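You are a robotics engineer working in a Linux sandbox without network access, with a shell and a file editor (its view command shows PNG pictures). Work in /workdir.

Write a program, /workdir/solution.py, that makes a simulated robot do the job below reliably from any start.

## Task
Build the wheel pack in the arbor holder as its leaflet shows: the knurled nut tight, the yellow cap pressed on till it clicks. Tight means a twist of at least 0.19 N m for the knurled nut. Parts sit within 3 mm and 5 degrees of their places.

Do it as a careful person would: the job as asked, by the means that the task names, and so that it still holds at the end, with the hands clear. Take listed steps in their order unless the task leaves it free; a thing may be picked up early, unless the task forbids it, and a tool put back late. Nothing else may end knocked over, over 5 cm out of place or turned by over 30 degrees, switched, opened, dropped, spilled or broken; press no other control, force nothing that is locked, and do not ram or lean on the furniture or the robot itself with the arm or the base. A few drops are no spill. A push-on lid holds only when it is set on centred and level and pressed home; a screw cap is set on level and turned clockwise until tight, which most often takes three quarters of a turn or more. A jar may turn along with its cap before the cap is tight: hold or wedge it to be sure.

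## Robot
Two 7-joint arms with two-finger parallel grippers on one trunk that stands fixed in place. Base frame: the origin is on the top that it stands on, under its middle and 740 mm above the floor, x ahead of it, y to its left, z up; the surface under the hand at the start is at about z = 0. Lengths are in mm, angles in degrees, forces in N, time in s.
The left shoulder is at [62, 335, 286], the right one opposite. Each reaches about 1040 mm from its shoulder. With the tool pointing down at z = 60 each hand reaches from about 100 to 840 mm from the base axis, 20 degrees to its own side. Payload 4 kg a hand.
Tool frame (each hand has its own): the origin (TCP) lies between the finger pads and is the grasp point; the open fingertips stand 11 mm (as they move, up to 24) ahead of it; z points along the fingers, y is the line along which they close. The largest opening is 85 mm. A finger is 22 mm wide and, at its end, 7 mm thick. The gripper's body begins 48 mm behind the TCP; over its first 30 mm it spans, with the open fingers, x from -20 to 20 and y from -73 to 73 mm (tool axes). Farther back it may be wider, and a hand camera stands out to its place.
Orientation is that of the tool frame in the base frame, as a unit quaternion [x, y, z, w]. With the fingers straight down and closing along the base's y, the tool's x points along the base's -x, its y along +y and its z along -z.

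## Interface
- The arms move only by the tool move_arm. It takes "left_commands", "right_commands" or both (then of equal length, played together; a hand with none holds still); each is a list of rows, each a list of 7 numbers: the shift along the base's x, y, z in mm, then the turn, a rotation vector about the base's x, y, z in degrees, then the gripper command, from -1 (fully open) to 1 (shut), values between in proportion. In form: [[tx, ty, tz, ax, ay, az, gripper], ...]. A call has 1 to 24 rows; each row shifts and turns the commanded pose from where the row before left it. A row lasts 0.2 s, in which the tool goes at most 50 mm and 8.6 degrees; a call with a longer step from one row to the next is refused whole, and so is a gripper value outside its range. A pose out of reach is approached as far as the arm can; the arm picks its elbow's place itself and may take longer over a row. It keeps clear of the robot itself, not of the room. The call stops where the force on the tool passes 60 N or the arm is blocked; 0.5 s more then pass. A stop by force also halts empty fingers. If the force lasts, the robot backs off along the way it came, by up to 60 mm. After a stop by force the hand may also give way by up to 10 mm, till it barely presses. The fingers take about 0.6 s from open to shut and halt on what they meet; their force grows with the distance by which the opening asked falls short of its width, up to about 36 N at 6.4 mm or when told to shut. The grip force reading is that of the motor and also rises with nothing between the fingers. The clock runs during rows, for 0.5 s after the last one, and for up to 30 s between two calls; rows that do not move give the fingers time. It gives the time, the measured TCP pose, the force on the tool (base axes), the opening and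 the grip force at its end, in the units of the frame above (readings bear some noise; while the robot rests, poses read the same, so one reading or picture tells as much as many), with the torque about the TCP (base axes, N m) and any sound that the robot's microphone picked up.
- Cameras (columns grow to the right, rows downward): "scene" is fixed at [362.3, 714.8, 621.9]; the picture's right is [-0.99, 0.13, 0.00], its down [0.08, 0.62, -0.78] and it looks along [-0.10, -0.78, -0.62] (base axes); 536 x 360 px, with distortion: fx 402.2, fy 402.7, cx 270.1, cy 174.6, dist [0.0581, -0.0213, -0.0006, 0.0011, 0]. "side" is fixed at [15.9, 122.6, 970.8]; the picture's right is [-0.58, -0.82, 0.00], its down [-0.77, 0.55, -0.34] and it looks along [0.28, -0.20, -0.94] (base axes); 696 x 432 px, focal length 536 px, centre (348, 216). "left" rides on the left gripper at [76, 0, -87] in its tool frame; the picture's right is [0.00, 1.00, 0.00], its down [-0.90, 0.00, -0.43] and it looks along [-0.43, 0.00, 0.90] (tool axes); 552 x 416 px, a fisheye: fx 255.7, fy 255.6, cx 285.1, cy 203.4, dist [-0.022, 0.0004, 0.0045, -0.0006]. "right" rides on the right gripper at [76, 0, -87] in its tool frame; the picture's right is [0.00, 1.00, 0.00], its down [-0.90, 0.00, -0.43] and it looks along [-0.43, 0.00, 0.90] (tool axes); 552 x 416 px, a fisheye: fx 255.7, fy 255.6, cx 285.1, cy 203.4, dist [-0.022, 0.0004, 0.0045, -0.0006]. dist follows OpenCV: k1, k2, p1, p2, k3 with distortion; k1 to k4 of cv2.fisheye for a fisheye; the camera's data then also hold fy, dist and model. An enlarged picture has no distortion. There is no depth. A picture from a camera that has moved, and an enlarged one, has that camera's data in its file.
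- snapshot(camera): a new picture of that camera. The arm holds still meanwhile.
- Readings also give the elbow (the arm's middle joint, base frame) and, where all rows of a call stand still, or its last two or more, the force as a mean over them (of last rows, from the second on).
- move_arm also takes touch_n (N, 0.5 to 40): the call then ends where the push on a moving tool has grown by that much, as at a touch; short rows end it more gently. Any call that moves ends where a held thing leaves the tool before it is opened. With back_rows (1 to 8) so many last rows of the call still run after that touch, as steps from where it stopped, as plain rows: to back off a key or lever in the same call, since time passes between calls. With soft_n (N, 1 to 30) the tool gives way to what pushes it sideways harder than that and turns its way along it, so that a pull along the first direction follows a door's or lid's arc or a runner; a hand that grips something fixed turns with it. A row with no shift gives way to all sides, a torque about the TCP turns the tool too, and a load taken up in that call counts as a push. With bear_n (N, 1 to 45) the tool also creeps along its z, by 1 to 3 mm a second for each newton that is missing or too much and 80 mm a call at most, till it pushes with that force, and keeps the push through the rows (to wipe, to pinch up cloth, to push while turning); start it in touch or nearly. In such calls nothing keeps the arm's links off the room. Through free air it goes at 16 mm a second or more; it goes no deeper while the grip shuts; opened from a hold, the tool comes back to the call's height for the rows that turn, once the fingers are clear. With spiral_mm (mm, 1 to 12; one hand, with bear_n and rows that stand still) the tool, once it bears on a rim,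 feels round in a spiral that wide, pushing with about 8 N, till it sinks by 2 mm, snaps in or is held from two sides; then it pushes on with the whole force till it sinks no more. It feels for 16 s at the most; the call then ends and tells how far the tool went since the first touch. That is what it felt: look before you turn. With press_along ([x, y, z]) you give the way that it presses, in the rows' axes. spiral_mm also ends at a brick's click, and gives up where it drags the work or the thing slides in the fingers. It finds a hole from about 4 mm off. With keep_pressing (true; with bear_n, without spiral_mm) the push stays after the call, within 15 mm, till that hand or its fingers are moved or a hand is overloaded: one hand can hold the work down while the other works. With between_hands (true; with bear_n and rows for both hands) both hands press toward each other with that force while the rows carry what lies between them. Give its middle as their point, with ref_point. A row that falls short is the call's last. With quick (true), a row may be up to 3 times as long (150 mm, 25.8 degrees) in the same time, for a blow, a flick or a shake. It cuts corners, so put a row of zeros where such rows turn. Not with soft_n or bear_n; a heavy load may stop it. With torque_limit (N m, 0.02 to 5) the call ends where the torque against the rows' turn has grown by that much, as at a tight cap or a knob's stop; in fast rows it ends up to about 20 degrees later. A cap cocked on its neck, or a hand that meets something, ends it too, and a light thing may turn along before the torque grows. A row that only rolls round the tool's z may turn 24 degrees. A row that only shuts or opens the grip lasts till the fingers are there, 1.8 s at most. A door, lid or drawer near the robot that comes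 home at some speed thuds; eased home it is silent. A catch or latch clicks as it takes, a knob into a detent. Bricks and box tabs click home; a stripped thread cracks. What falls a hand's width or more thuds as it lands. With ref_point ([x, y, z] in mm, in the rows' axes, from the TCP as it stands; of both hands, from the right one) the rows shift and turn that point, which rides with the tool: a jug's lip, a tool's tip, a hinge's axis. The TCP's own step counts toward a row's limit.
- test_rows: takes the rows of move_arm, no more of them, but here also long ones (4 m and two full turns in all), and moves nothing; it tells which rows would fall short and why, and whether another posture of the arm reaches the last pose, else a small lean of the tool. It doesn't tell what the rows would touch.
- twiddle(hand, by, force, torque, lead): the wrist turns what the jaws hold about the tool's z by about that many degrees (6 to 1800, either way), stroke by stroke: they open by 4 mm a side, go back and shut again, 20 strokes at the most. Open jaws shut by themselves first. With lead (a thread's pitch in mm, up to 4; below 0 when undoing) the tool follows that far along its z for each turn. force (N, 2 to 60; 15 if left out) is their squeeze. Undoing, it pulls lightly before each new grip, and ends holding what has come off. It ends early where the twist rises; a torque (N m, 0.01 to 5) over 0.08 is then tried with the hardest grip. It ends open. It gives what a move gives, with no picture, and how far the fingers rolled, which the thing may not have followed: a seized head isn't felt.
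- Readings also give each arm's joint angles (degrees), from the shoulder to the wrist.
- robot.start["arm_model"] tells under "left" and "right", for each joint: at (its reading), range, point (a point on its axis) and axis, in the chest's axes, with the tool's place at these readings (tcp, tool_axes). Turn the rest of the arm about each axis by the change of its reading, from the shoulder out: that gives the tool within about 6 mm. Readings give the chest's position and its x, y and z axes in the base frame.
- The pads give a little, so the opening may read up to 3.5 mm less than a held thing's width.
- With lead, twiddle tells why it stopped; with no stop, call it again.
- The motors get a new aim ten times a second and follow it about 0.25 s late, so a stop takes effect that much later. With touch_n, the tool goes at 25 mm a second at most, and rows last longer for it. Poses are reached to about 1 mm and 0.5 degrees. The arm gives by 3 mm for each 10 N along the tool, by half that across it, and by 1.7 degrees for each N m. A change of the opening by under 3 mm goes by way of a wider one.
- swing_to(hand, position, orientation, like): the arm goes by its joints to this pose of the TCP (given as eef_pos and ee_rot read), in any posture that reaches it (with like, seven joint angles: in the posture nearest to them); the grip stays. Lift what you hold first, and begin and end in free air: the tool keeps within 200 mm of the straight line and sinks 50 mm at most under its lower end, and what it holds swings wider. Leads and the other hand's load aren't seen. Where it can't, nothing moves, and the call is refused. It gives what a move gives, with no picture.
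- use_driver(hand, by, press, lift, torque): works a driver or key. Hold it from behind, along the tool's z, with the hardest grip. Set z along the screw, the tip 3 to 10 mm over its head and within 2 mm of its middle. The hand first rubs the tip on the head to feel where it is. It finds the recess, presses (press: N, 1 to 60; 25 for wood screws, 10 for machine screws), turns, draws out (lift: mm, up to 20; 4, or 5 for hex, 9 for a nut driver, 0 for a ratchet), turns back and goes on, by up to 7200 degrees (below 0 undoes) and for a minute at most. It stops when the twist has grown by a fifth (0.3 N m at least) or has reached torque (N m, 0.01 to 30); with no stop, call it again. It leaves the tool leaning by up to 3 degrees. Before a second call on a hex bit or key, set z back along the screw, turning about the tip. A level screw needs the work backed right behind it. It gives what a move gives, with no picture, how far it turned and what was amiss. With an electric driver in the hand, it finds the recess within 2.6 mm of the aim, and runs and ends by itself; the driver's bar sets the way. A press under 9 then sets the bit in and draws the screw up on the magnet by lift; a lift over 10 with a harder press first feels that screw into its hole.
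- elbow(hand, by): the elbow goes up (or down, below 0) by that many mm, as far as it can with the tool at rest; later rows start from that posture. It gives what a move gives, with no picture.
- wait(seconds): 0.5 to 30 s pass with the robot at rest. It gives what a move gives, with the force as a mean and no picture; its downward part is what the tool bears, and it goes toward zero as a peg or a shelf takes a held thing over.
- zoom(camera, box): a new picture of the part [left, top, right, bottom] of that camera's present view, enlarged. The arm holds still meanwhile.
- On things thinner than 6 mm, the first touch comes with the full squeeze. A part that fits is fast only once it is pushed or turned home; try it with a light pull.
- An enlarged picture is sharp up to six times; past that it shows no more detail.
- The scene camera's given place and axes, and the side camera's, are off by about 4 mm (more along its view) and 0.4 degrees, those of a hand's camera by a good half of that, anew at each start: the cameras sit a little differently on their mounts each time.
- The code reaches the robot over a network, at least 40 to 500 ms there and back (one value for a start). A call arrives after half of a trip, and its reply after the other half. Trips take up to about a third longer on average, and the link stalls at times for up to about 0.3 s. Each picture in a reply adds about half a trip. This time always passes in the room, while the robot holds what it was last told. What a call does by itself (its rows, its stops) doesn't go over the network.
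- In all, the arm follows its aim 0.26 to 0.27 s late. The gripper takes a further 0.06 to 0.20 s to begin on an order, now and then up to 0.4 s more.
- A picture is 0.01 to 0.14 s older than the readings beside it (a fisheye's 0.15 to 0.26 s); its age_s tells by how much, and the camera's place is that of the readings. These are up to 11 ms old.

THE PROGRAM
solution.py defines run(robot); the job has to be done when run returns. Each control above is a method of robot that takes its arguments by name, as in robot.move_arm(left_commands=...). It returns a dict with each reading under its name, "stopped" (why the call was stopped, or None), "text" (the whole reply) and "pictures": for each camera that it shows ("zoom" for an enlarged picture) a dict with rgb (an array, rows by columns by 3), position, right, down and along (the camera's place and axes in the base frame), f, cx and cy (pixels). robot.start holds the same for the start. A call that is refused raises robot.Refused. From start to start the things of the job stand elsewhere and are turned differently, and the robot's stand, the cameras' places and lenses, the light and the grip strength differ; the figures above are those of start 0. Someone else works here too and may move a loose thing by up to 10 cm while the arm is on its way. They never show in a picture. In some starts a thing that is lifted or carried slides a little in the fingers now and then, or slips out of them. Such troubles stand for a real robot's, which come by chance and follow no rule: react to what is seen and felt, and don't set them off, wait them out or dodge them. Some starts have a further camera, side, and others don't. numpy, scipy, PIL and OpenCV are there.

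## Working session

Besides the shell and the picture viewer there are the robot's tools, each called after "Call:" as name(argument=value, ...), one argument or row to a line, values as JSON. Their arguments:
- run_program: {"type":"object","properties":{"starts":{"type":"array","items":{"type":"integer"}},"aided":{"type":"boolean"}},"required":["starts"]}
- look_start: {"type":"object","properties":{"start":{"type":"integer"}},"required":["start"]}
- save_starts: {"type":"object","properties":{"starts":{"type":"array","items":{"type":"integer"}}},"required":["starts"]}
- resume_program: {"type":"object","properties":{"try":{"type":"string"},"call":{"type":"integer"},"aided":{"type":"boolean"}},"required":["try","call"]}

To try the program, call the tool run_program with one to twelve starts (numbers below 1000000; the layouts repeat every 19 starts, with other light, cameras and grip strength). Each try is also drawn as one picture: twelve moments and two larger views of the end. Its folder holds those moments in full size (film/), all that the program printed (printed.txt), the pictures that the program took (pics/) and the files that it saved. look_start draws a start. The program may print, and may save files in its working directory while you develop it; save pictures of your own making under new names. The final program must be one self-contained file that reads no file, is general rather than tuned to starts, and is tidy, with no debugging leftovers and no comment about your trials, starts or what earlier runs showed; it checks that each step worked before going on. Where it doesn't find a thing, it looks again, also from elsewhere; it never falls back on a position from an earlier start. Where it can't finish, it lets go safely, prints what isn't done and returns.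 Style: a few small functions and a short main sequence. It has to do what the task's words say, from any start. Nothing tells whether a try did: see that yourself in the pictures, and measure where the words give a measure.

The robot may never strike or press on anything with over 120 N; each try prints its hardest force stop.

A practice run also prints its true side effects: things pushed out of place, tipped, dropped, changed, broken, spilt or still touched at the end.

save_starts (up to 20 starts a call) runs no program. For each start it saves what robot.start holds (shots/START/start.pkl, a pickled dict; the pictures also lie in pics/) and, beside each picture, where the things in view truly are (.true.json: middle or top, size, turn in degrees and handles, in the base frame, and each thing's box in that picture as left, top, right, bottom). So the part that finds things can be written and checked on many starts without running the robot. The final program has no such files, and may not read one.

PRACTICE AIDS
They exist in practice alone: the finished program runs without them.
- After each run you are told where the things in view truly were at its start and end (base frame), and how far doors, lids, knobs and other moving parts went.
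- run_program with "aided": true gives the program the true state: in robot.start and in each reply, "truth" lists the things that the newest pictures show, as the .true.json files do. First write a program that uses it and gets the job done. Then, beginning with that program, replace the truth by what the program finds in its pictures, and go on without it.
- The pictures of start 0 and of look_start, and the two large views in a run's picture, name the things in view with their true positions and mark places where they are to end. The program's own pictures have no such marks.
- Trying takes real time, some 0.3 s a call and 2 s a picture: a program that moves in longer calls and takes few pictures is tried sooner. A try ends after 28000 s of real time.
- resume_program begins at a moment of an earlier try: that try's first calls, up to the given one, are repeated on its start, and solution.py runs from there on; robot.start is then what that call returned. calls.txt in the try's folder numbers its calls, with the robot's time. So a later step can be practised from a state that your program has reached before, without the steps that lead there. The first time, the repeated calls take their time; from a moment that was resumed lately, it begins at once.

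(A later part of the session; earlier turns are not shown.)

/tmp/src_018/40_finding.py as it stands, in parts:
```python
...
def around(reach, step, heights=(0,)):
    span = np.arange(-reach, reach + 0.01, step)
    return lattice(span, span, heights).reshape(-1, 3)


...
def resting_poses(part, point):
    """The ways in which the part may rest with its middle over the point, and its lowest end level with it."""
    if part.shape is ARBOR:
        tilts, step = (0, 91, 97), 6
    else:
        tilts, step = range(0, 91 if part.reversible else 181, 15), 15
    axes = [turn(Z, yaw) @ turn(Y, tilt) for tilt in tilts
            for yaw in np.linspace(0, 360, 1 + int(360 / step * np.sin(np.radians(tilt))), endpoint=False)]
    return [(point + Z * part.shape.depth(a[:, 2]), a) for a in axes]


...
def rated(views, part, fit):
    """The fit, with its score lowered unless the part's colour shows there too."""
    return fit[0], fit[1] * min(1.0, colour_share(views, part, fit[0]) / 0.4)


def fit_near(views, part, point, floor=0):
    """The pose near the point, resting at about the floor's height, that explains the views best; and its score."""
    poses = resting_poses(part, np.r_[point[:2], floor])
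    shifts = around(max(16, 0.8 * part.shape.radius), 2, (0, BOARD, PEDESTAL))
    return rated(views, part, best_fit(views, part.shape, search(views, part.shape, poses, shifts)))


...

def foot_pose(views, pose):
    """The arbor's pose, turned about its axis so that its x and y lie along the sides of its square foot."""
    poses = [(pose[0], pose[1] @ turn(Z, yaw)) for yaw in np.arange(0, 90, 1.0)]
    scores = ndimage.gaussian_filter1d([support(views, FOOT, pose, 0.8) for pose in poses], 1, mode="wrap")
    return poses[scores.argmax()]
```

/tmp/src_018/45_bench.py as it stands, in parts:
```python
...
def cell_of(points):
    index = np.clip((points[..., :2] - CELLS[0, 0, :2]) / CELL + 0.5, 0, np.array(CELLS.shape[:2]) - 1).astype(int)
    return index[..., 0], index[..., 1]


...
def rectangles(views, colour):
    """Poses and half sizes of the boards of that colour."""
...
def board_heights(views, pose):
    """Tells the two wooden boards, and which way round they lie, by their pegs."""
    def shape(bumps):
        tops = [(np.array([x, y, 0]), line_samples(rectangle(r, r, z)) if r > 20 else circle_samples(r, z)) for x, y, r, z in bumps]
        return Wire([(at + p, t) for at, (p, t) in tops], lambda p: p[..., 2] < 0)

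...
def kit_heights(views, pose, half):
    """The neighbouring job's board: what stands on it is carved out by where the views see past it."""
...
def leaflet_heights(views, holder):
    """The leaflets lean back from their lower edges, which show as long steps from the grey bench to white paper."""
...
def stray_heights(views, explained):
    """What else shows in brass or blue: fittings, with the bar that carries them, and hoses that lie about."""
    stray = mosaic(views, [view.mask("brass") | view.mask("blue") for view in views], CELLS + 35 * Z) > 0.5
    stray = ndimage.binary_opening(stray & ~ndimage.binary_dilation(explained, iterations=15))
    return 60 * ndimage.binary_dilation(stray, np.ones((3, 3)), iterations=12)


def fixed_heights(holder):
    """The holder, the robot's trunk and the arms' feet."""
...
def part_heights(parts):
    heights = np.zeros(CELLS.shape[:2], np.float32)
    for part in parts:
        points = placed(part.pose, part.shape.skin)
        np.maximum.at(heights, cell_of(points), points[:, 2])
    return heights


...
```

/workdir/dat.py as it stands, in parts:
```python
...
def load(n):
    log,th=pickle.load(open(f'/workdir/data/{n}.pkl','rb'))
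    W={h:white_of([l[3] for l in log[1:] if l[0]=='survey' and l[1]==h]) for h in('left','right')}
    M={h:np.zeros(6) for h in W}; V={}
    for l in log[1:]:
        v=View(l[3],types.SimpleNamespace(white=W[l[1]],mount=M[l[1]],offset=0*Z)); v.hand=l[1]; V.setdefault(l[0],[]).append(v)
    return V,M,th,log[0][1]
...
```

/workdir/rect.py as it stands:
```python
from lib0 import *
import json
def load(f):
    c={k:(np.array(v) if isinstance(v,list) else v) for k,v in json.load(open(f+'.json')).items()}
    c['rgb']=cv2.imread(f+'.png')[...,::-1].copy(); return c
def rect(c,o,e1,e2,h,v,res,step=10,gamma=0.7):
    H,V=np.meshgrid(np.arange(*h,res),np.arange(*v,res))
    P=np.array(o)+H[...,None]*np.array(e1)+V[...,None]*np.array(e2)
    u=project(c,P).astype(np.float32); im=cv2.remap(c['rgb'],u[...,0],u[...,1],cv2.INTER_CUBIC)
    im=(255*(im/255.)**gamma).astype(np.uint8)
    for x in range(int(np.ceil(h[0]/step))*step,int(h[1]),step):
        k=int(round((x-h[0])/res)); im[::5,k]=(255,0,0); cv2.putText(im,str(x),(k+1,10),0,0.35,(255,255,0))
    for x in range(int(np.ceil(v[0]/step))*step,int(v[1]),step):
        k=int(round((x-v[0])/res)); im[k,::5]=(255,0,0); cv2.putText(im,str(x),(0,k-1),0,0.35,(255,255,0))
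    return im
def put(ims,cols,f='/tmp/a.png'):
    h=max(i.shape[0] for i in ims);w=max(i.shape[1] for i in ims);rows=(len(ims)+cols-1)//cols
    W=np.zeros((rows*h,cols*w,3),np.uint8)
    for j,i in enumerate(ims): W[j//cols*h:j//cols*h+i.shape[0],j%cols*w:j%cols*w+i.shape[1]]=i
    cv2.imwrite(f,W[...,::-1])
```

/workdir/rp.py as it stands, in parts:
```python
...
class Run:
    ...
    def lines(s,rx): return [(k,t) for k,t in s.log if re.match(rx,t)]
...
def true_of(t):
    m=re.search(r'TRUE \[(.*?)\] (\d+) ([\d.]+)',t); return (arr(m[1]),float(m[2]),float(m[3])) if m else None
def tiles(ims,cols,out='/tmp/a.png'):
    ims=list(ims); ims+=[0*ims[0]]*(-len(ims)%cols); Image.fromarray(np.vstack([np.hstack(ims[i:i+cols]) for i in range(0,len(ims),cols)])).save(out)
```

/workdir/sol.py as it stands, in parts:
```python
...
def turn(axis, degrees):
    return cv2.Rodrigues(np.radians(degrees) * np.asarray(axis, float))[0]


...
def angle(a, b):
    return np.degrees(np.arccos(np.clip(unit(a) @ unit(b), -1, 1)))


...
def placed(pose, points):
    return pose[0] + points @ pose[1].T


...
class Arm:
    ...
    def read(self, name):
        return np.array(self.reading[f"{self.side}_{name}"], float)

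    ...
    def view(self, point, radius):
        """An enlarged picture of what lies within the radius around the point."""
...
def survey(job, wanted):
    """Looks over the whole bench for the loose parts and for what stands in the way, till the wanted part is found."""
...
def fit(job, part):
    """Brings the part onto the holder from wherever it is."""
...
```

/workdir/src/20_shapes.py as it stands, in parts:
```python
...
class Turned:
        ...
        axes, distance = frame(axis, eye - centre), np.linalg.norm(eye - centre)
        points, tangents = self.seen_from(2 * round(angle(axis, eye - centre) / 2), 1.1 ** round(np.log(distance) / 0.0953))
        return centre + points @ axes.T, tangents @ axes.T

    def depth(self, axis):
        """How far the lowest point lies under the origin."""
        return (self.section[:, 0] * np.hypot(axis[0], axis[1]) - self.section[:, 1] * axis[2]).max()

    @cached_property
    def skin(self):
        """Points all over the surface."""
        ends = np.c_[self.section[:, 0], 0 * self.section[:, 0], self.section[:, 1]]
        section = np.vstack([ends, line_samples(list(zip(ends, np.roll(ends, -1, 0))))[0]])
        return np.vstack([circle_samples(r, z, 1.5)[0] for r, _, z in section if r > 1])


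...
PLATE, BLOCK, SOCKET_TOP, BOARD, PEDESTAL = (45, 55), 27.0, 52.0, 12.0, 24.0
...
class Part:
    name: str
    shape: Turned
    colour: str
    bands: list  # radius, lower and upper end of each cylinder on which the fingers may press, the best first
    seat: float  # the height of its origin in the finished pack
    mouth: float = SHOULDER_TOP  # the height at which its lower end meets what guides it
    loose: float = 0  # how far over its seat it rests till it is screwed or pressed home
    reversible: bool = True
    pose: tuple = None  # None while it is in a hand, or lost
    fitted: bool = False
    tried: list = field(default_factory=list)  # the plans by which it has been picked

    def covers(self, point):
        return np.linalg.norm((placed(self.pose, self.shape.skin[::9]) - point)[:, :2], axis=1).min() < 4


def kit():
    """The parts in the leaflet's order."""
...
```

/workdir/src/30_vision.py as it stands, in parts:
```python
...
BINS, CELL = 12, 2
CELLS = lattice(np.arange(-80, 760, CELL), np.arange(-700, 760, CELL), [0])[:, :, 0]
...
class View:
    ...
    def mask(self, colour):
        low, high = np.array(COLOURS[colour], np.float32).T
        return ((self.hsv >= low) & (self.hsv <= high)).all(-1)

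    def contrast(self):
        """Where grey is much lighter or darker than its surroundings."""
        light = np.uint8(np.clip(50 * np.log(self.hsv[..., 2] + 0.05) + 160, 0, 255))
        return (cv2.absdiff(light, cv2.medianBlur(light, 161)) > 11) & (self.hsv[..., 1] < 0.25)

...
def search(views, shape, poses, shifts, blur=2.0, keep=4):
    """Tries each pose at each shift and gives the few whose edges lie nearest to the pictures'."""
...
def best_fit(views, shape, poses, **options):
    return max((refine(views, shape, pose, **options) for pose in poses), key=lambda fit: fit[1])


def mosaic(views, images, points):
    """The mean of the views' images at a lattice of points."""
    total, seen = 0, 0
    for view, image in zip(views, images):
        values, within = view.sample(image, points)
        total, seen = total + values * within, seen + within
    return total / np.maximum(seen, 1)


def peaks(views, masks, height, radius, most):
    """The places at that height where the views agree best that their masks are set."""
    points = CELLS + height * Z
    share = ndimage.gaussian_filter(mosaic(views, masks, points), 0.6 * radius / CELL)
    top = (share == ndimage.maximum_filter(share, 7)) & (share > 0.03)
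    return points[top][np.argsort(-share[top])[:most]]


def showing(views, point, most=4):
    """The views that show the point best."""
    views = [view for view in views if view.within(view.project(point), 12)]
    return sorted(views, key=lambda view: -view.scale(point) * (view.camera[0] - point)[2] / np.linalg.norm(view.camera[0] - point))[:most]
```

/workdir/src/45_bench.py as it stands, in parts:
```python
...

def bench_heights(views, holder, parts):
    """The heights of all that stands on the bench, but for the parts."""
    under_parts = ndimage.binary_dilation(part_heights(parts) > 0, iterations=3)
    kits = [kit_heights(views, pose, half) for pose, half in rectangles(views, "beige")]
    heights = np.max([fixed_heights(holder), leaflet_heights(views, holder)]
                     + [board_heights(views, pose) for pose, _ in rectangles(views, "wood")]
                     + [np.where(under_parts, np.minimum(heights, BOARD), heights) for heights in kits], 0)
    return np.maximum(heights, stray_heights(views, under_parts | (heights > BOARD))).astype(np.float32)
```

View /tmp/a.png

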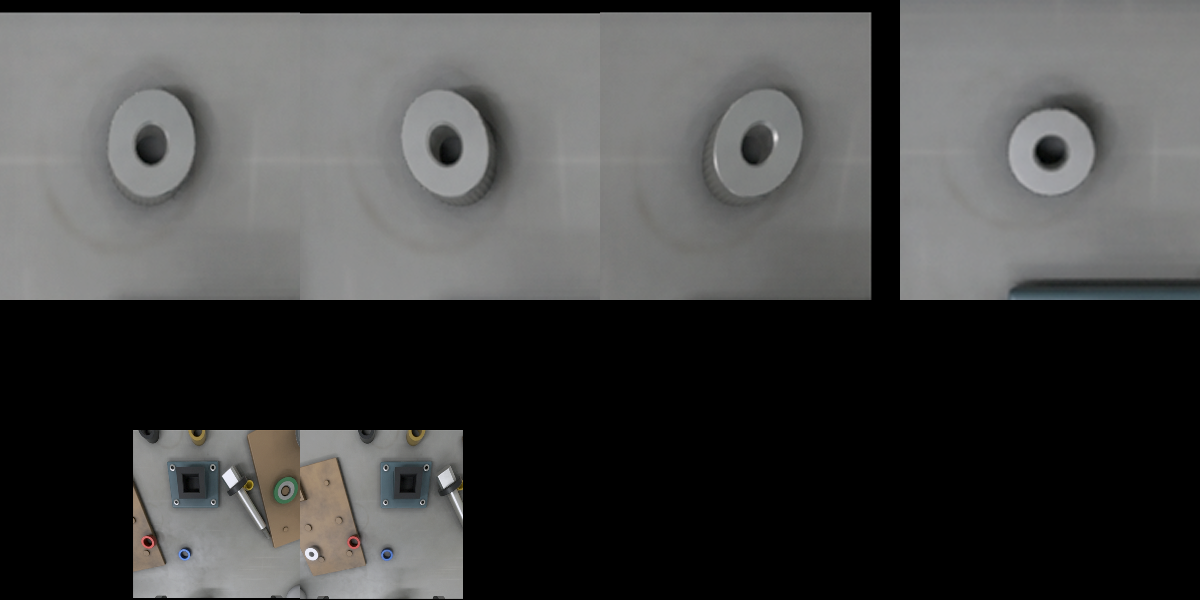

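View /tmp/b.png

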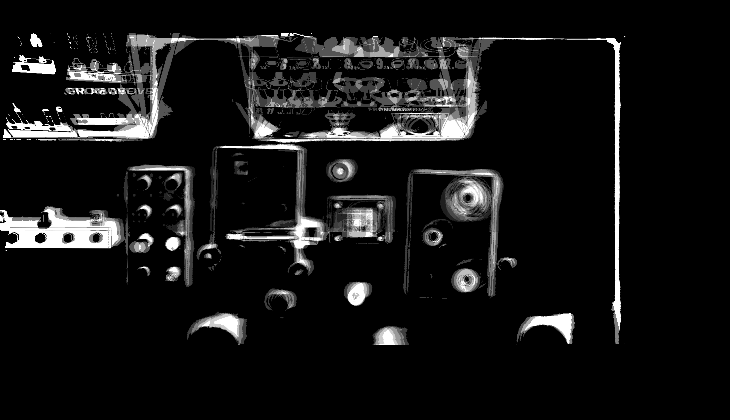

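```bash
cd /workdir; python3 - <<'E'
p='src/30_vision.py'; s=open(p).read()
s=s.replace('''def mosaic(views, images, points):''','''def polished(views, shape, poses, freedom=np.eye(6), **options):
    """The best fit from these poses, then nudged every way and fitted again for as long as that improves it."""
    best = best_fit(views, shape, poses, freedom=freedom, **options)
    while True:
        (centre, axes), lever = best[0], max(shape.radius, shape.high)
        poses = [(centre + step[:3], turn(step[3:] / lever, np.degrees(1)) @ axes) for step in np.vstack([freedom, -freedom]) * 1.8]
        better = best_fit(views, shape, poses, freedom=freedom, reaches=(1.5, 1, 1, 0.7, 0.7))
        if better[1] < best[1] + 0.005:
            return best
        best = better


def mosaic(views, images, points):''')
s=s.replace('''def peaks(views, masks, height, radius, most):
    """The places at that height where the views agree best that their masks are set."""
    points = CELLS + height * Z
    share = ndimage.gaussian_filter(mosaic(views, masks, points), 0.6 * radius / CELL)
''','''def peaks(views, masks, height, radius, most, allowed=True):
    """The places at that height where the views agree best that their masks are set."""
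    points = CELLS + height * Z
    share = ndimage.gaussian_filter(mosaic(views, masks, points) * allowed, 0.6 * radius / CELL)
''')
open(p,'w').write(s)

p='src/40_finding.py'; s=open(p).read()
s=s.replace("tilts, step = (0, 91, 97), 6","tilts, step = (0, 20, 40, 58, 72, 82, 91, 97, 104), 6")
i=s.index('def fit_near'); j=s.index('def foot_pose')
s=s[:i]+'''def fit_near(views, part, point, floor=0, fit=polished):
    """The pose near the point, resting at about the floor's height, that explains the views best; and its score."""
    poses = resting_poses(part, np.r_[point[:2], floor])
    shifts = around(max(16, 0.8 * part.shape.radius), 2, (0, BOARD, PEDESTAL))
    return rated(views, part, fit(views, part.shape, search(views, part.shape, poses, shifts)))


def find(views, part, others, ground):
    """Looks for the part wherever the ground is low and free of the other parts. Gives its likeliest pose and the score."""
    def plausible(pose, score):
        points = placed(pose, part.shape.skin[::5])
        afloat = (points[:, 2] - ground[cell_of(points)]).min() > 6
        doubted = any(np.linalg.norm(pose[0] - place) < 15 for place in part.missed)
        return pose, score * 0.6 ** (int(afloat) + int(doubted))

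    masks = [view.contrast if part.colour == "grey" else view.mask(part.colour) for view in views]
    height, dull = PEDESTAL + 10 if part.shape.radius > 24 else 20, part.colour in ("grey", "black")
    fits = []
    for seed in peaks(views, masks, height, min(part.shape.radius, 30), 50 if dull else 8, ground < 40):
        near = showing(views, seed)
        if len(near) > 1 and not any(other.covers(seed) for other in others):
            fits.append((*plausible(*fit_near(near, part, seed, fit=best_fit)), near))
    fits = [plausible(*rated(near, part, polished(near, part.shape, [pose]))) for pose, _, near in sorted(fits, key=lambda fit: -fit[1])[:3]]
    return max(fits, key=lambda fit: fit[1], default=(None, 0))


'''+s[j:]
open(p,'w').write(s)
p='src/30_vision.py'; s=open(p).read()
s=s.replace("    def contrast(self):","    @cached_property\n    def contrast(self):")
open(p,'w').write(s)

p='src/20_shapes.py'; s=open(p).read()
s=s.replace("# the plans by which it has been picked\n","# the plans by which it has been picked\n    missed: list = field(default_factory=list)  # the places at which it was not, on a closer look\n")
open(p,'w').write(s)

p='src/45_bench.py'; s=open(p).read()
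i=s.index('def bench_heights')
s=s[:i]+'''def ground_heights(views, holder):
    """The heights of the fixtures, the leaflets and the wooden boards."""
    boards = [board_heights(views, pose) for pose, _ in rectangles(views, "wood")]
    return np.max([fixed_heights(holder), leaflet_heights(views, holder)] + boards, 0)


def bench_heights(views, ground, parts):
    """The heights of all that stands on the bench, but for the parts."""
    under_parts = ndimage.binary_dilation(part_heights(parts) > 0, iterations=3)
    kits = [kit_heights(views, pose, half) for pose, half in rectangles(views, "beige")]
    heights = np.max([ground] + [np.where(under_parts, np.minimum(heights, BOARD), heights) for heights in kits], 0)
    return np.maximum(heights, stray_heights(views, under_parts | (heights > BOARD))).astype(np.float32)


'''
open(p,'w').write(s)
E
./build.sh; cat > t18.py <<'E'
# offline: survey from stored views -> data/scene_N.pkl; args: start numbers (data/) or run:call
from dat import *
import time,sys,resource,rp,sol
cal=pickle.load(open('data/cal.pkl','rb'))
TN={'arbor':'wheel arbor','wide wheel':'wide grinding wheel','narrow wheel':'narrow grinding wheel','cup wheel':'cup grinding wheel','yellow cap':'thread cap'}
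for n in sys.argv[1:]:
    K=kit(); known=[]; o=f'{n} '; t=time.time()
    if ':' in n:
        R=rp.Run(n.split(':')[0]); k=int(n.split(':')[1]); views=R.survey(k); holder=R.holder
        th={TN.get(p.name,p.name):dict(zip(('centre','tilt'),rp.true_of(l))) for c,l in R.lines('find') if c==k for p in K if l.startswith('find '+p.name)}
    else:
        n=int(n); V,M,th,st=load(n); views=V['survey']; del V; holder=cal[n]['left'][0]
        for h in M: M[h][:]=cal[n][h][1]
    ground=ground_heights(views,holder)
    for p in sorted(K, key=lambda part: (-max(part.shape.radius, 20), part.colour in ("grey", "black"), part.colour)):
        if TN.get(p.name,p.name) not in th: continue
        pose,score=find(views,p,known,ground); T=th[TN.get(p.name,p.name)]
        if pose is None: o+=f'[{p.name} NONE] '; continue
        p.pose=pose; known.append(p); false=find(views,p,known,ground)[1] if p.colour in('grey','black') or p.name=='yellow cap' else None
        e=np.linalg.norm(pose[0]+pose[1][:,2]*(56 if p.name=='arbor' else 0)-T['centre']);tl=angle(pose[1][:,2],Z);te=abs(tl-T['tilt'])
        if p.reversible: te=min(te,abs(180-tl-T['tilt']))
        o+=f"{p.name[:3]} {score*100:.0f}"+(f"/{false*100:.0f}" if false is not None else '')+(f" ***e{e:.0f},t{te:.0f}" if e>3.5 or te>6 else "")+" | "
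    if isinstance(n,int):
        H=bench_heights(views,ground,known)
        pickle.dump(dict(H=H.astype(np.float16),poses=[p.pose for p in K],holder=holder,start=st),open(f'data/scene_{n}.pkl','wb'))
    print(o,round(time.time()-t),resource.getrusage(0).ru_maxrss>>10,len(views),flush=True)
E
(python3 t18.py 018_start19:92 018_start19:148 018_start19:232 018_start21:89 018_start21:247 018_start21:331 19 20 21 22 23 24 25 > /tmp/o1.txt 2>&1 &) ; python3 t18.py 018_start32:89 018_start32:230  26 27 28 29 30 31 32 33 34 35 36 37 > /tmp/o2.txt 2>&1 & sleep 500; cat /tmp/o1.txt /tmp/o2.txt
```

```text
018_start19:92 cup 76/27 | wid 82 | nar 76 | arb 60/22 | blu 75 | bra 76 | red 73 | yel 68/6 | bla 76/76 | knu 71/48 |  87 515 18
018_start19:148 cup 72/27 | wid 77 | nar 69 | arb 59/24 | blu 72 | bra 77 | red 72 | yel 65/10 | bla 74/74 | knu 67/48 |  85 546 18
018_start19:232 cup 81/25 | wid 79 | nar 72 | arb 62/24 | blu 74 | bra 73 | red 70 | yel 67/18 | bla 72/72 | knu 71/43 |  117 711 27
018_start21:89 cup 75/31 | wid 74 | nar 72 | arb 65/21 | blu 72 | bra 72 | red 70 | yel 62/8 | bla 69/69 | knu 70/70 |  94 730 18
018_start21:247 cup 78/78 | wid 76 | nar 74 | arb 60/26 ***e263,t97 | blu 73 | bra 71 | red 72 | yel 63/8 ***e17,t5 | bla 69/69 | knu 70/70 |  89 730 18
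018_start32:89 cup 76/30 | wid 73 | nar 74 | arb 60/22 | blu 69 | bra 68 | red 72 | yel 56/11 | bla 65/27 | knu 68/44 |  89 510 18
018_start32:230 cup 76/22 | wid 68 | nar 73 | arb 54/21 | blu 66 | bra 60 | red 67 | yel 57/15 | bla 59/27 | knu 67/46 |  114 701 27
26 cup 76/37 | wid 80 | nar 61 | arb 60/30 | blu 58 | bra 52 | red 64 | yel 55/9 | bla 72/72 | knu 61/40 |  65 818 11
27 cup 78/33 | wid 71 | nar 66 | arb 69/24 | blu 70 | bra 53 | red 70 | yel 68/6 | bla 68/68 | knu 62/42 |  65 818 11
28 cup 77/77 | wid 76 | nar 65 | arb 53/22 | blu 46 | bra 73 | red 56 | yel 46/11 ***e3,t7 | bla 58/36 | knu 72/39 |  64 818 11
29 cup 56/29 | wid 68 | nar 61 | arb 58/22 | blu 62 | bra 56 | red 53 | yel 57/12 | bla 63/63 | knu 64/31 |  65 818 11
```

```bash
cd /workdir; pgrep -af t18.py; cat /tmp/o1.txt /tmp/o2.txt
```

```text
018_start19:92 cup 76/27 | wid 82 | nar 76 | arb 60/22 | blu 75 | bra 76 | red 73 | yel 68/6 | bla 76/76 | knu 71/48 |  87 515 18
018_start19:148 cup 72/27 | wid 77 | nar 69 | arb 59/24 | blu 72 | bra 77 | red 72 | yel 65/10 | bla 74/74 | knu 67/48 |  85 546 18
018_start19:232 cup 81/25 | wid 79 | nar 72 | arb 62/24 | blu 74 | bra 73 | red 70 | yel 67/18 | bla 72/72 | knu 71/43 |  117 711 27
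018_start21:89 cup 75/31 | wid 74 | nar 72 | arb 65/21 | blu 72 | bra 72 | red 70 | yel 62/8 | bla 69/69 | knu 70/70 |  94 730 18
018_start21:247 cup 78/78 | wid 76 | nar 74 | arb 60/26 ***e263,t97 | blu 73 | bra 71 | red 72 | yel 63/8 ***e17,t5 | bla 69/69 | knu 70/70 |  89 730 18
018_start21:331 cup 74/31 | wid 72 | nar 77 | arb 65/29 ***e263,t98 | blu 67 | bra 69 | red 65 | yel 67/1 ***e17,t2 | bla 68/68 | knu 67/36 |  109 730 27
19 cup 77/33 | wid 79 | nar 71 | arb 38/23 ***e4,t1 | blu 67 | bra 74 | red 72 | yel 69/2 | bla 73/27 | knu 57/40 |  60 795 11
20 cup 71/38 ***e4,t1 | wid 68 ***e4,t1 | nar 58 | arb 67/30 ***e4,t0 | blu 58 ***e4,t1 | bra 42 ***e6,t5 | red 37 ***e12,t17 | yel 53/24 ***e23,t6 | bla 74/28 ***e4,t1 | knu 46/35 ***e6,t8 |  62 795 11
21 cup 31/31 ***e158,t141 | wid 78 | nar 73 | arb 61/28 | blu 66 | bra 50 | red 64 | yel 65/18 | bla 53/53 | knu 71/44 |  61 795 11
22 cup 74/30 | wid 82 | nar 72 | arb 64/23 | blu 71 | bra 63 | red 80 | yel 71/16 | bla 73/37 | knu 71/48 |  68 795 11
23 cup 35/35 ***e128,t137 | wid 76 | nar 63 | arb 60/22 | blu 59 | bra 71 | red 70 | yel 60/8 | bla 57/57 | knu 63/34 |  64 795 11
24 cup 61/35 | wid 57 | nar 60 | arb 63/25 ***e5,t0 | blu 64 ***e6,t0 | bra 62 ***e6,t0 | red 67 ***e5,t1 | yel 40/9 | bla 63/25 ***e7,t1 | knu 42/41 ***e272,t27 |  63 795 11
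25 cup 71/20 | wid 75 | nar 74 | arb 54/28 | blu 70 | bra 72 | red 67 | yel 70/15 | bla 70/70 | knu 68/32 |  67 795 11
018_start32:89 cup 76/30 | wid 73 | nar 74 | arb 60/22 | blu 69 | bra 68 | red 72 | yel 56/11 | bla 65/27 | knu 68/44 |  89 510 18
018_start32:230 cup 76/22 | wid 68 | nar 73 | arb 54/21 | blu 66 | bra 60 | red 67 | yel 57/15 | bla 59/27 | knu 67/46 |  114 701 27
26 cup 76/37 | wid 80 | nar 61 | arb 60/30 | blu 58 | bra 52 | red 64 | yel 55/9 | bla 72/72 | knu 61/40 |  65 818 11
27 cup 78/33 | wid 71 | nar 66 | arb 69/24 | blu 70 | bra 53 | red 70 | yel 68/6 | bla 68/68 | knu 62/42 |  65 818 11
28 cup 77/77 | wid 76 | nar 65 | arb 53/22 | blu 46 | bra 73 | red 56 | yel 46/11 ***e3,t7 | bla 58/36 | knu 72/39 |  64 818 11
29 cup 56/29 | wid 68 | nar 61 | arb 58/22 | blu 62 | bra 56 | red 53 | yel 57/12 | bla 63/63 | knu 64/31 |  65 818 11
30 cup 75/45 | wid 80 | nar 78 | arb 57/23 | blu 66 | bra 67 | red 61 | yel 61/12 | bla 71/24 | knu 61/41 |  63 818 11
31 cup 76/34 | wid 78 | nar 70 | arb 56/27 | blu 53 | bra 72 | red 53 | yel 54/10 | bla 52/52 | knu 60/43 ***e3,t8 |  60 818 11
32 cup 77/38 | wid 75 | nar 74 | arb 66/27 | blu 66 | bra 68 | red 74 | yel 51/10 | bla 65/29 | knu 59/45 ***e2,t7 |  63 818 11
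33 cup 77/26 | wid 83 | nar 77 | arb 61/27 | blu 67 | bra 64 | red 72 | yel 66/12 | bla 59/59 | knu 68/36 |  65 818 11
34 cup 77/40 | wid 76 | nar 74 | arb 65/22 | blu 68 | bra 64 | red 65 | yel 70/9 | bla 66/66 | knu 71/41 |  61 818 11
35 cup 79/79 | wid 79 | nar 75 | arb 65/28 | blu 66 | bra 63 | red 69 | yel 62/7 | bla 60/32 | knu 59/37 |  58 818 11
36 cup 75/22 | wid 80 | nar 61 | arb 54/27 | blu 68 | bra 68 | red 72 | yel 58/13 | bla 54/31 | knu 54/45 |  68 818 11
37 cup 20/20 ***e158,t165 | wid 3 ***e692,t73 | nar 68 | arb 62/27 | blu 60 | bra 65 | red 59 | yel 64/12 | bla 61/32 | knu 57/42 |  66 818 11
```

```bash
cd /workdir; cat > t31.py <<'E'
from dat import *
import rp
cal=pickle.load(open('data/cal.pkl','rb')); ims=[]
for n in (21,23,37):
    V,M,th,st=load(n); vs=V['survey']; del V; holder=cal[n]['left'][0]
    for h in M: M[h][:]=cal[n][h][1]
    H=ground_heights(vs,holder); T=np.array(th['cup grinding wheel']['centre'],float); print(n,T,H[cell_of(T)],len(showing(vs,T)))
    m=np.dstack([mosaic(vs,[v.rgb[...,k] for v in vs],CELLS+12*Z) for k in range(3)])
    cm=cv2.applyColorMap(np.uint8(np.clip(np.sqrt(H/150),0,1)*255),cv2.COLORMAP_TURBO)[...,::-1]
    ims+=[np.uint8(np.clip(x,0,255))[40:380][::-1,::-1] for x in (1.3*m,.5*m+.6*cm*(H>0)[...,None])]
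rp.tiles(ims,2)
E
python3 t31.py
```

```text
21 [ 452. -241.   38.] 29.0 1
23 [ 464. -209.   38.] 29.0 3
37 [ 462. -239.   38.] 29.0 1
```

View /tmp/a.png

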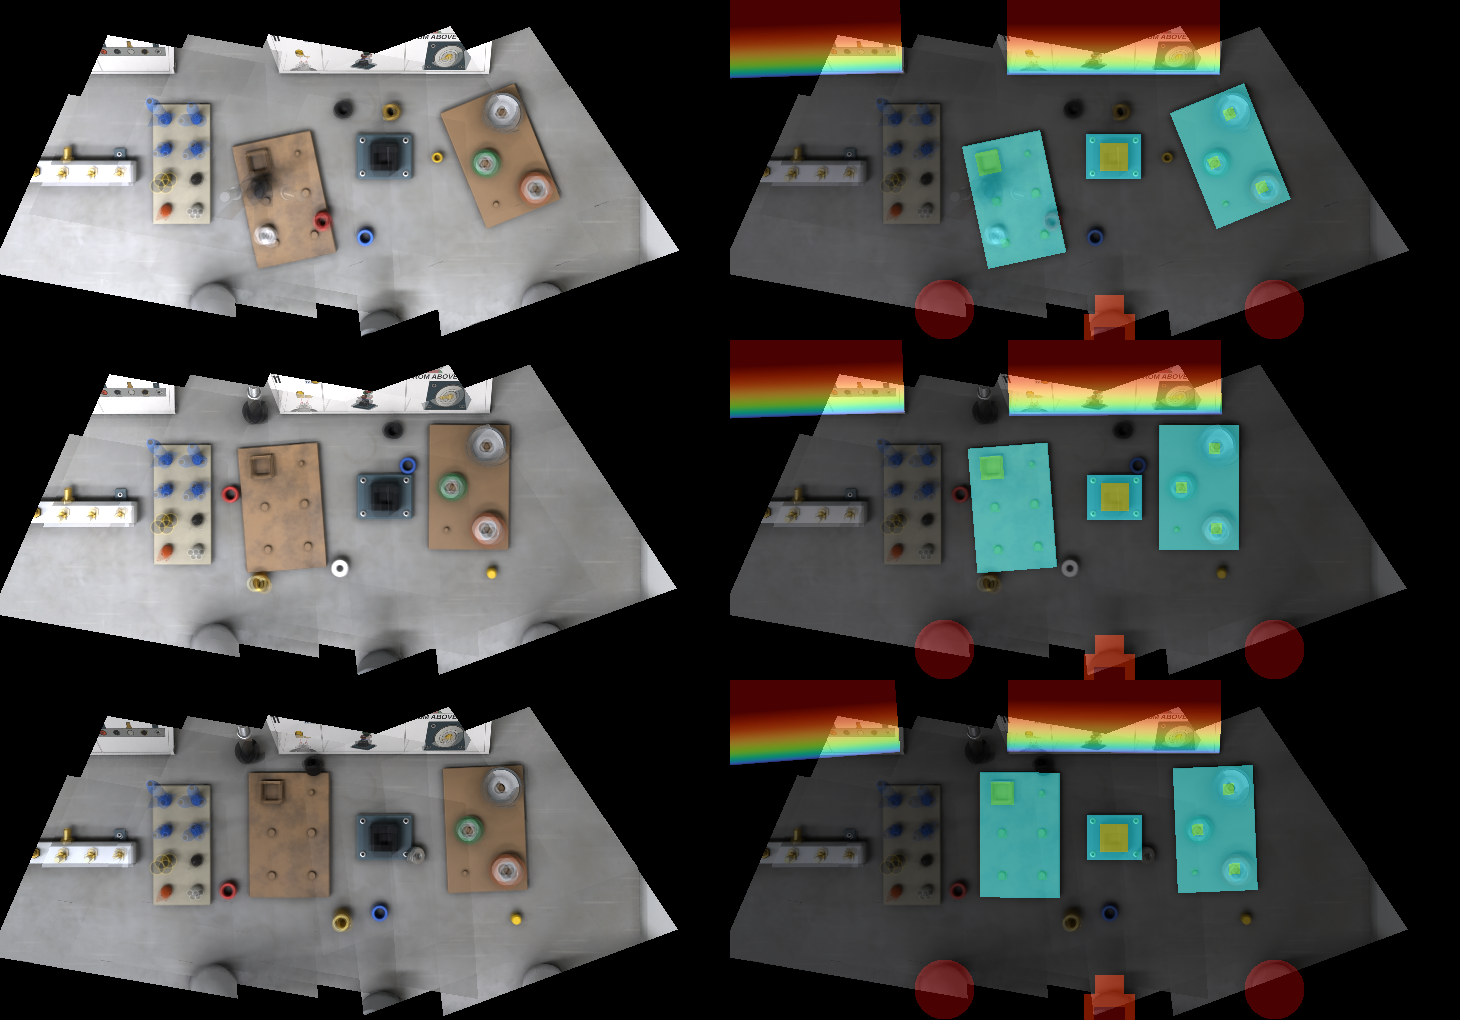

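```bash
cd /workdir && ls && wc -l src/* && cat build.sh && cat src/10_head* src/20_shapes*
```

```text
__pycache__
build.sh
collect.py
dat.py
data
dev
ev.sh
exp0.py
last.sh
lg.sh
lib0.py
mont.py
ortho.py
pics
rect.py
resume.txt
rp.py
runs
shots
sol.py
solution.py
src
start0
t1.py
t10.py
t11.py
t12.py
t13.py
t14.py
t15.py
t16.py
t17.py
t18.py
t19.py
t2.py
t20.py
t21.py
t22.py
t23.py
t24.py
t25.py
t26.py
t27.py
t28.py
t29.py
t3.py
t30.py
t31.py
t4.py
t5.py
t6.py
t7.py
t8.py
t9.py
tr.py
   72 src/10_head.py
  177 src/20_shapes.py
  215 src/30_vision.py
   98 src/40_finding.py
  115 src/45_bench.py
  186 src/50_arm.py
  112 src/60_plan.py
  161 src/70_looking.py
  160 src/75_grips.py
  273 src/80_job.py
 1569 total
#!/bin/bash
# sol.py: library for offline tests; solution.py: with dev logging, or clean with "final"
cd /workdir; cat src/*.py > sol.py
if [ "$1" = final ]; then cp sol.py solution.py; else cat sol.py dev/dev.py > solution.py; fi
"""Builds the wheel pack: arbor into its holder, spacers and wheels onto it, nut tight, cap pressed on.

Lengths are in mm and angles in degrees. A pose is a pair (point, 3 x 3 matrix of axes) in the base frame.
"""
from contextlib import suppress
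from copy import copy
from dataclasses import dataclass, field, replace
from functools import cached_property, lru_cache
from itertools import product

import cv2
import numpy as np
from scipy import ndimage
from scipy.optimize import least_squares
from scipy.spatial.transform import Rotation

X, Y, Z = np.eye(3)


class Failed(Exception):
    """A step did not work."""


# ---------------------------------------------------------------- geometry

def unit(v):
    return np.asarray(v, float) / np.linalg.norm(v, axis=-1, keepdims=True)


def turn(axis, degrees):
    return cv2.Rodrigues(np.radians(degrees) * np.asarray(axis, float))[0]


def turn_vector(matrix):
    return Rotation.from_matrix(matrix).as_rotvec(degrees=True)


def angle(a, b):
    return np.degrees(np.arccos(np.clip(unit(a) @ unit(b), -1, 1)))


def heading(degrees):
    return np.array([np.cos(np.radians(degrees)), np.sin(np.radians(degrees)), 0])


def frame(z, x=(1, 0.01, 0.02)):
    """Axes with the given z, and x as near to the given one as can be."""
    z = unit(z)
    x = unit(x - z * (z @ x) + 1e-9 * np.array([1, 2, 0]))
    return np.array([x, [z[1] * x[2] - z[2] * x[1], z[2] * x[0] - z[0] * x[2], z[0] * x[1] - z[1] * x[0]], z]).T


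def placed(pose, points):
    return pose[0] + points @ pose[1].T


def compose(outer, inner):
    return placed(outer, inner[0]), outer[1] @ inner[1]


def inverse(pose):
    return -pose[0] @ pose[1], pose[1].T


def shifted(pose, by):
    return pose[0] + by, pose[1]


def lattice(*axes):
    return np.stack(np.meshgrid(*axes, indexing="ij"), -1).astype(float)


# ---------------------------------------------------------------- the parts' shapes

def line_samples(segments, step=2.0):
    """Points along straight edges, with the edges' directions."""
    points, tangents = [], []
    for a, b in np.asarray(segments, float):
        n = max(1, int(np.linalg.norm(b - a) / step))
        points.append(a + np.outer((np.arange(n) + 0.5) / n, b - a))
        tangents.append(np.tile(unit(b - a), (n, 1)))
    return np.vstack(points), np.vstack(tangents)


def circle_samples(radius, z, step=2.0):
    n = int(2 * np.pi * radius / step)
    out = np.array([heading(a) for a in (np.arange(n) + 0.5) * 360 / n])
    return radius * out + z * Z, np.cross(Z, out)


def joined(samples):
    return tuple(np.vstack(column) for column in zip(*samples))


def outline(corners, z):
    corners = [(x, y, z) for x, y in corners]
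    return list(zip(corners, corners[1:] + corners[:1]))


def rectangle(x, y, z):
    return outline([(x, y), (-x, y), (-x, -y), (x, -y)], z)


def unhidden(points, eye, inside):
    """Which of the points the eye sees past the solid that inside() describes."""
    steps = np.arange(1.5, 60, 2.5)[:, None, None]
    return ~inside(points + steps * unit(eye - points)).any(0)


class Turned:
    """A solid of revolution about z, given by the corners (radius, z) of its section.

    Marks are lines on its surface. Smooth corners show only where they form the outline, plain ones never.
    """

    def __init__(self, section, marks=(), smooth=(), plain=()):
        self.section = np.array(section, float)
        self.radius, self.low, self.high = self.section[:, 0].max(), self.section[:, 1].min(), self.section[:, 1].max()
        self.circles = joined([circle_samples(*c) for c in section + list(marks) if c[0] > 0 and c not in plain and c not in smooth])
        self.smooth = [self.section[[k - 1, k, k + 1]] for k, c in enumerate(section) if c in smooth]
        self.sides = [(a, b) for a, b in zip(section, section[1:] + section[:1])
                      if abs(a[1] - b[1]) > 2 and a[0] > 0 and a not in plain and b not in plain]
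        self.solid = np.zeros((int(4 * (self.high - self.low)) + 9, int(4 * self.radius) + 9), np.uint8)
        cv2.fillPoly(self.solid, [np.int32(np.round(4 * (self.section - [0, self.low - 1])))], 1)
        self.solid = cv2.erode(self.solid, np.ones((3, 3)))

    def inside(self, p):
        row = np.clip(4 * (p[..., 2] - self.low + 1) + 0.5, 0, self.solid.shape[0] - 1)
        column = np.minimum(4 * np.hypot(p[..., 0], p[..., 1]) + 0.5, self.solid.shape[1] - 1)
        return self.solid[row.astype(int), column.astype(int)] > 0

    @lru_cache(maxsize=3000)
    def seen_from(self, polar, distance):
        """The creases and outlines that show to an eye in the xz plane."""
        eye = distance * turn(Y, polar)[:, 2]
        samples = [self.circles]
        for corners in self.smooth:
            points, tangents = circle_samples(*corners[1])
            facing = [((eye - points) * (dz * np.cross(tangents, Z) - dr * Z)).sum(1) for dr, dz in np.diff(corners, axis=0)]
            samples.append((points[facing[0] * facing[1] < 0], tangents[facing[0] * facing[1] < 0]))
        for (r0, z0), (r1, z1) in self.sides:
            cosine = (r0 + (eye[2] - z0) * (r1 - r0) / (z1 - z0)) / max(eye[0], 1e-6)
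            if abs(cosine) < 1:
                for sign in (1, -1):
                    out = heading(sign * np.degrees(np.arccos(cosine)))
                    samples.append(line_samples([(r0 * out + z0 * Z, r1 * out + z1 * Z)], 1.5))
        points, tangents = joined(samples)
        shown = unhidden(points, eye, self.inside)
        return points[shown], tangents[shown]

    def edges(self, pose, eye):
        centre, axis = pose[0], pose[1][:, 2]
        axes, distance = frame(axis, eye - centre), np.linalg.norm(eye - centre)
        points, tangents = self.seen_from(2 * round(angle(axis, eye - centre) / 2), 1.1 ** round(np.log(distance) / 0.0953))
        return centre + points @ axes.T, tangents @ axes.T

    def depth(self, axis):
        """How far the lowest point lies under the origin."""
        return (self.section[:, 0] * np.hypot(axis[0], axis[1]) - self.section[:, 1] * axis[2]).max()

    @cached_property
    def skin(self):
        """Points all over the surface."""
        ends = np.c_[self.section[:, 0], 0 * self.section[:, 0], self.section[:, 1]]
        section = np.vstack([ends, line_samples(list(zip(ends, np.roll(ends, -1, 0))))[0]])
        return np.vstack([circle_samples(r, z, 1.5)[0] for r, _, z in section if r > 1])


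class Wire:
    """A solid given by its edges and by a test for the points that it hides."""

    def __init__(self, samples, inside):
        (self.points, self.tangents), self.inside = joined(samples), inside

    def edges(self, pose, eye):
        centre, axes = pose
        shown = unhidden(self.points, (eye - centre) @ axes, self.inside)
        return centre + self.points[shown] @ axes.T, self.tangents[shown] @ axes.T


def ring(radius, height, bore=10.25, hub=None):
    h = height / 2
    upper = [(bore, h - 1), (bore + 1, h), (radius - 0.6, h), (radius, h - 0.6)]
    return Turned(upper + [(r, -z) for r, z in upper[::-1]], marks=[(hub, h), (hub, -h)] if hub else [])


def in_foot(p):
    x, y = np.abs(p[..., 0]), np.abs(p[..., 1])
    return ((np.maximum(x, y) < 14.6) & (x + y < 25.6) & (np.abs(p[..., 2] + 21) < 14.6)) | ARBOR.inside(p)


def in_holder(p):
    out = np.abs(p[..., :2]).max(-1)
    return (out > 16.9) & (out < BLOCK - 0.4) & (p[..., 2] < SOCKET_TOP - 0.4)


# The arbor's origin is the middle of its flange, the holder's lies on the bench, the others' is their middle.
FLANGE, BALANCE, SHOULDER, TIP = 6.0, 23.0, 115.0, 148.0
PLATE, BLOCK, SOCKET_TOP, BOARD, PEDESTAL = (45, 55), 27.0, 52.0, 12.0, 24.0
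SHOULDER_TOP, ARBOR_TOP = SOCKET_TOP + FLANGE + SHOULDER, SOCKET_TOP + FLANGE + TIP
ARBOR = Turned([(0, -36), (14.5, -36), (14.5, -6), (23.5, -6), (24, -5.5), (24, 5.5), (23.5, 6), (9.9, 6), (9.9, 113.8),
                (8.5, 115.2), (5.8, 115.2), (5.8, 146), (4.8, 148), (0, 148)], smooth=[(23.5, -6), (23.5, 6)], plain=[(14.5, -36), (14.5, -6)])
OCTAGON = [(15, 11), (11, 15), (-11, 15), (-15, 11), (-15, -11), (-11, -15), (11, -15), (15, -11)]
FOOT = Wire([line_samples(outline(OCTAGON, -36) + [((x, y, -35), (x, y, -7)) for x, y in OCTAGON])], in_foot)
SCREWS = [np.array([x, y, 0]) for x in (-33, 33) for y in (-43, 43)]
HOLDER = Wire([line_samples(rectangle(r, r, SOCKET_TOP - z)) for r, z in ((BLOCK, 0), (16.85, 0), (15.35, 1.5))]
              + [(at + p, t) for at in SCREWS for p, t in (circle_samples(5.85, 14.5, 1.5), circle_samples(3.05, 14.9, 1.5))],
              in_holder)
CUP = Turned([(10.25, -13), (10.25, -8), (22.5, -8), (33.3, 6.7), (33.5, 14), (37.5, 14), (37.5, 6.6), (25, -14), (11.25, -14)])
CAP = Turned([(0, 9), (7.1, 9), (9.5, 6.3), (9.5, -8.5), (9, -9), (7.6, -9), (6.2, -8), (6.2, 4), (0, 4)],
             marks=[(9.5, 1.5)], smooth=[(9.5, 6.3), (9.5, -8.5), (7.6, -9)])


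@dataclass(eq=False)
class Part:
    name: str
    shape: Turned
    colour: str
    bands: list  # radius, lower and upper end of each cylinder on which the fingers may press, the best first
    seat: float  # the height of its origin in the finished pack
    mouth: float = SHOULDER_TOP  # the height at which its lower end meets what guides it
    loose: float = 0  # how far over its seat it rests till it is screwed or pressed home
    reversible: bool = True
    pose: tuple = None  # None while it is in a hand, or lost
    fitted: bool = False
    tried: list = field(default_factory=list)  # the plans by which it has been picked
    missed: list = field(default_factory=list)  # the places at which it was not, on a closer look

    def covers(self, point):
        return np.linalg.norm((placed(self.pose, self.shape.skin[::9]) - point)[:, :2], axis=1).min() < 4


def kit():
    """The parts in the leaflet's order."""
    def plain(name, colour, radius, height, floor, hub=None):
        return Part(name, ring(radius, height, hub=hub), colour, [(radius, -height / 2, height / 2)], floor + height / 2)

    return [Part("arbor", ARBOR, "black", [(9.9, FLANGE, SHOULDER), (24, -FLANGE, FLANGE)], 58, SOCKET_TOP, reversible=False),
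            plain("blue spacer", "blue", 16, 15, 64),
            plain("wide wheel", "orange", 30, 12, 79, hub=22.5),
            plain("black spacer", "black", 16, 24, 91),
            plain("narrow wheel", "green", 25, 8, 115, hub=17.5),
            plain("red spacer", "red", 16, 18, 123),
            Part("cup wheel", CUP, "grey", [(37.5, 6, 14)], 155, reversible=False),
            plain("brass bush", "brass", 16, 28, 147),
            Part("knurled nut", ring(17, 16, bore=6.1), "grey", [(17, -8, 8)], 184, ARBOR_TOP, loose=10),
            Part("yellow cap", CAP, "yellow", [(9.5, -8.5, 6)], 204, ARBOR_TOP, loose=1, reversible=False)]
```

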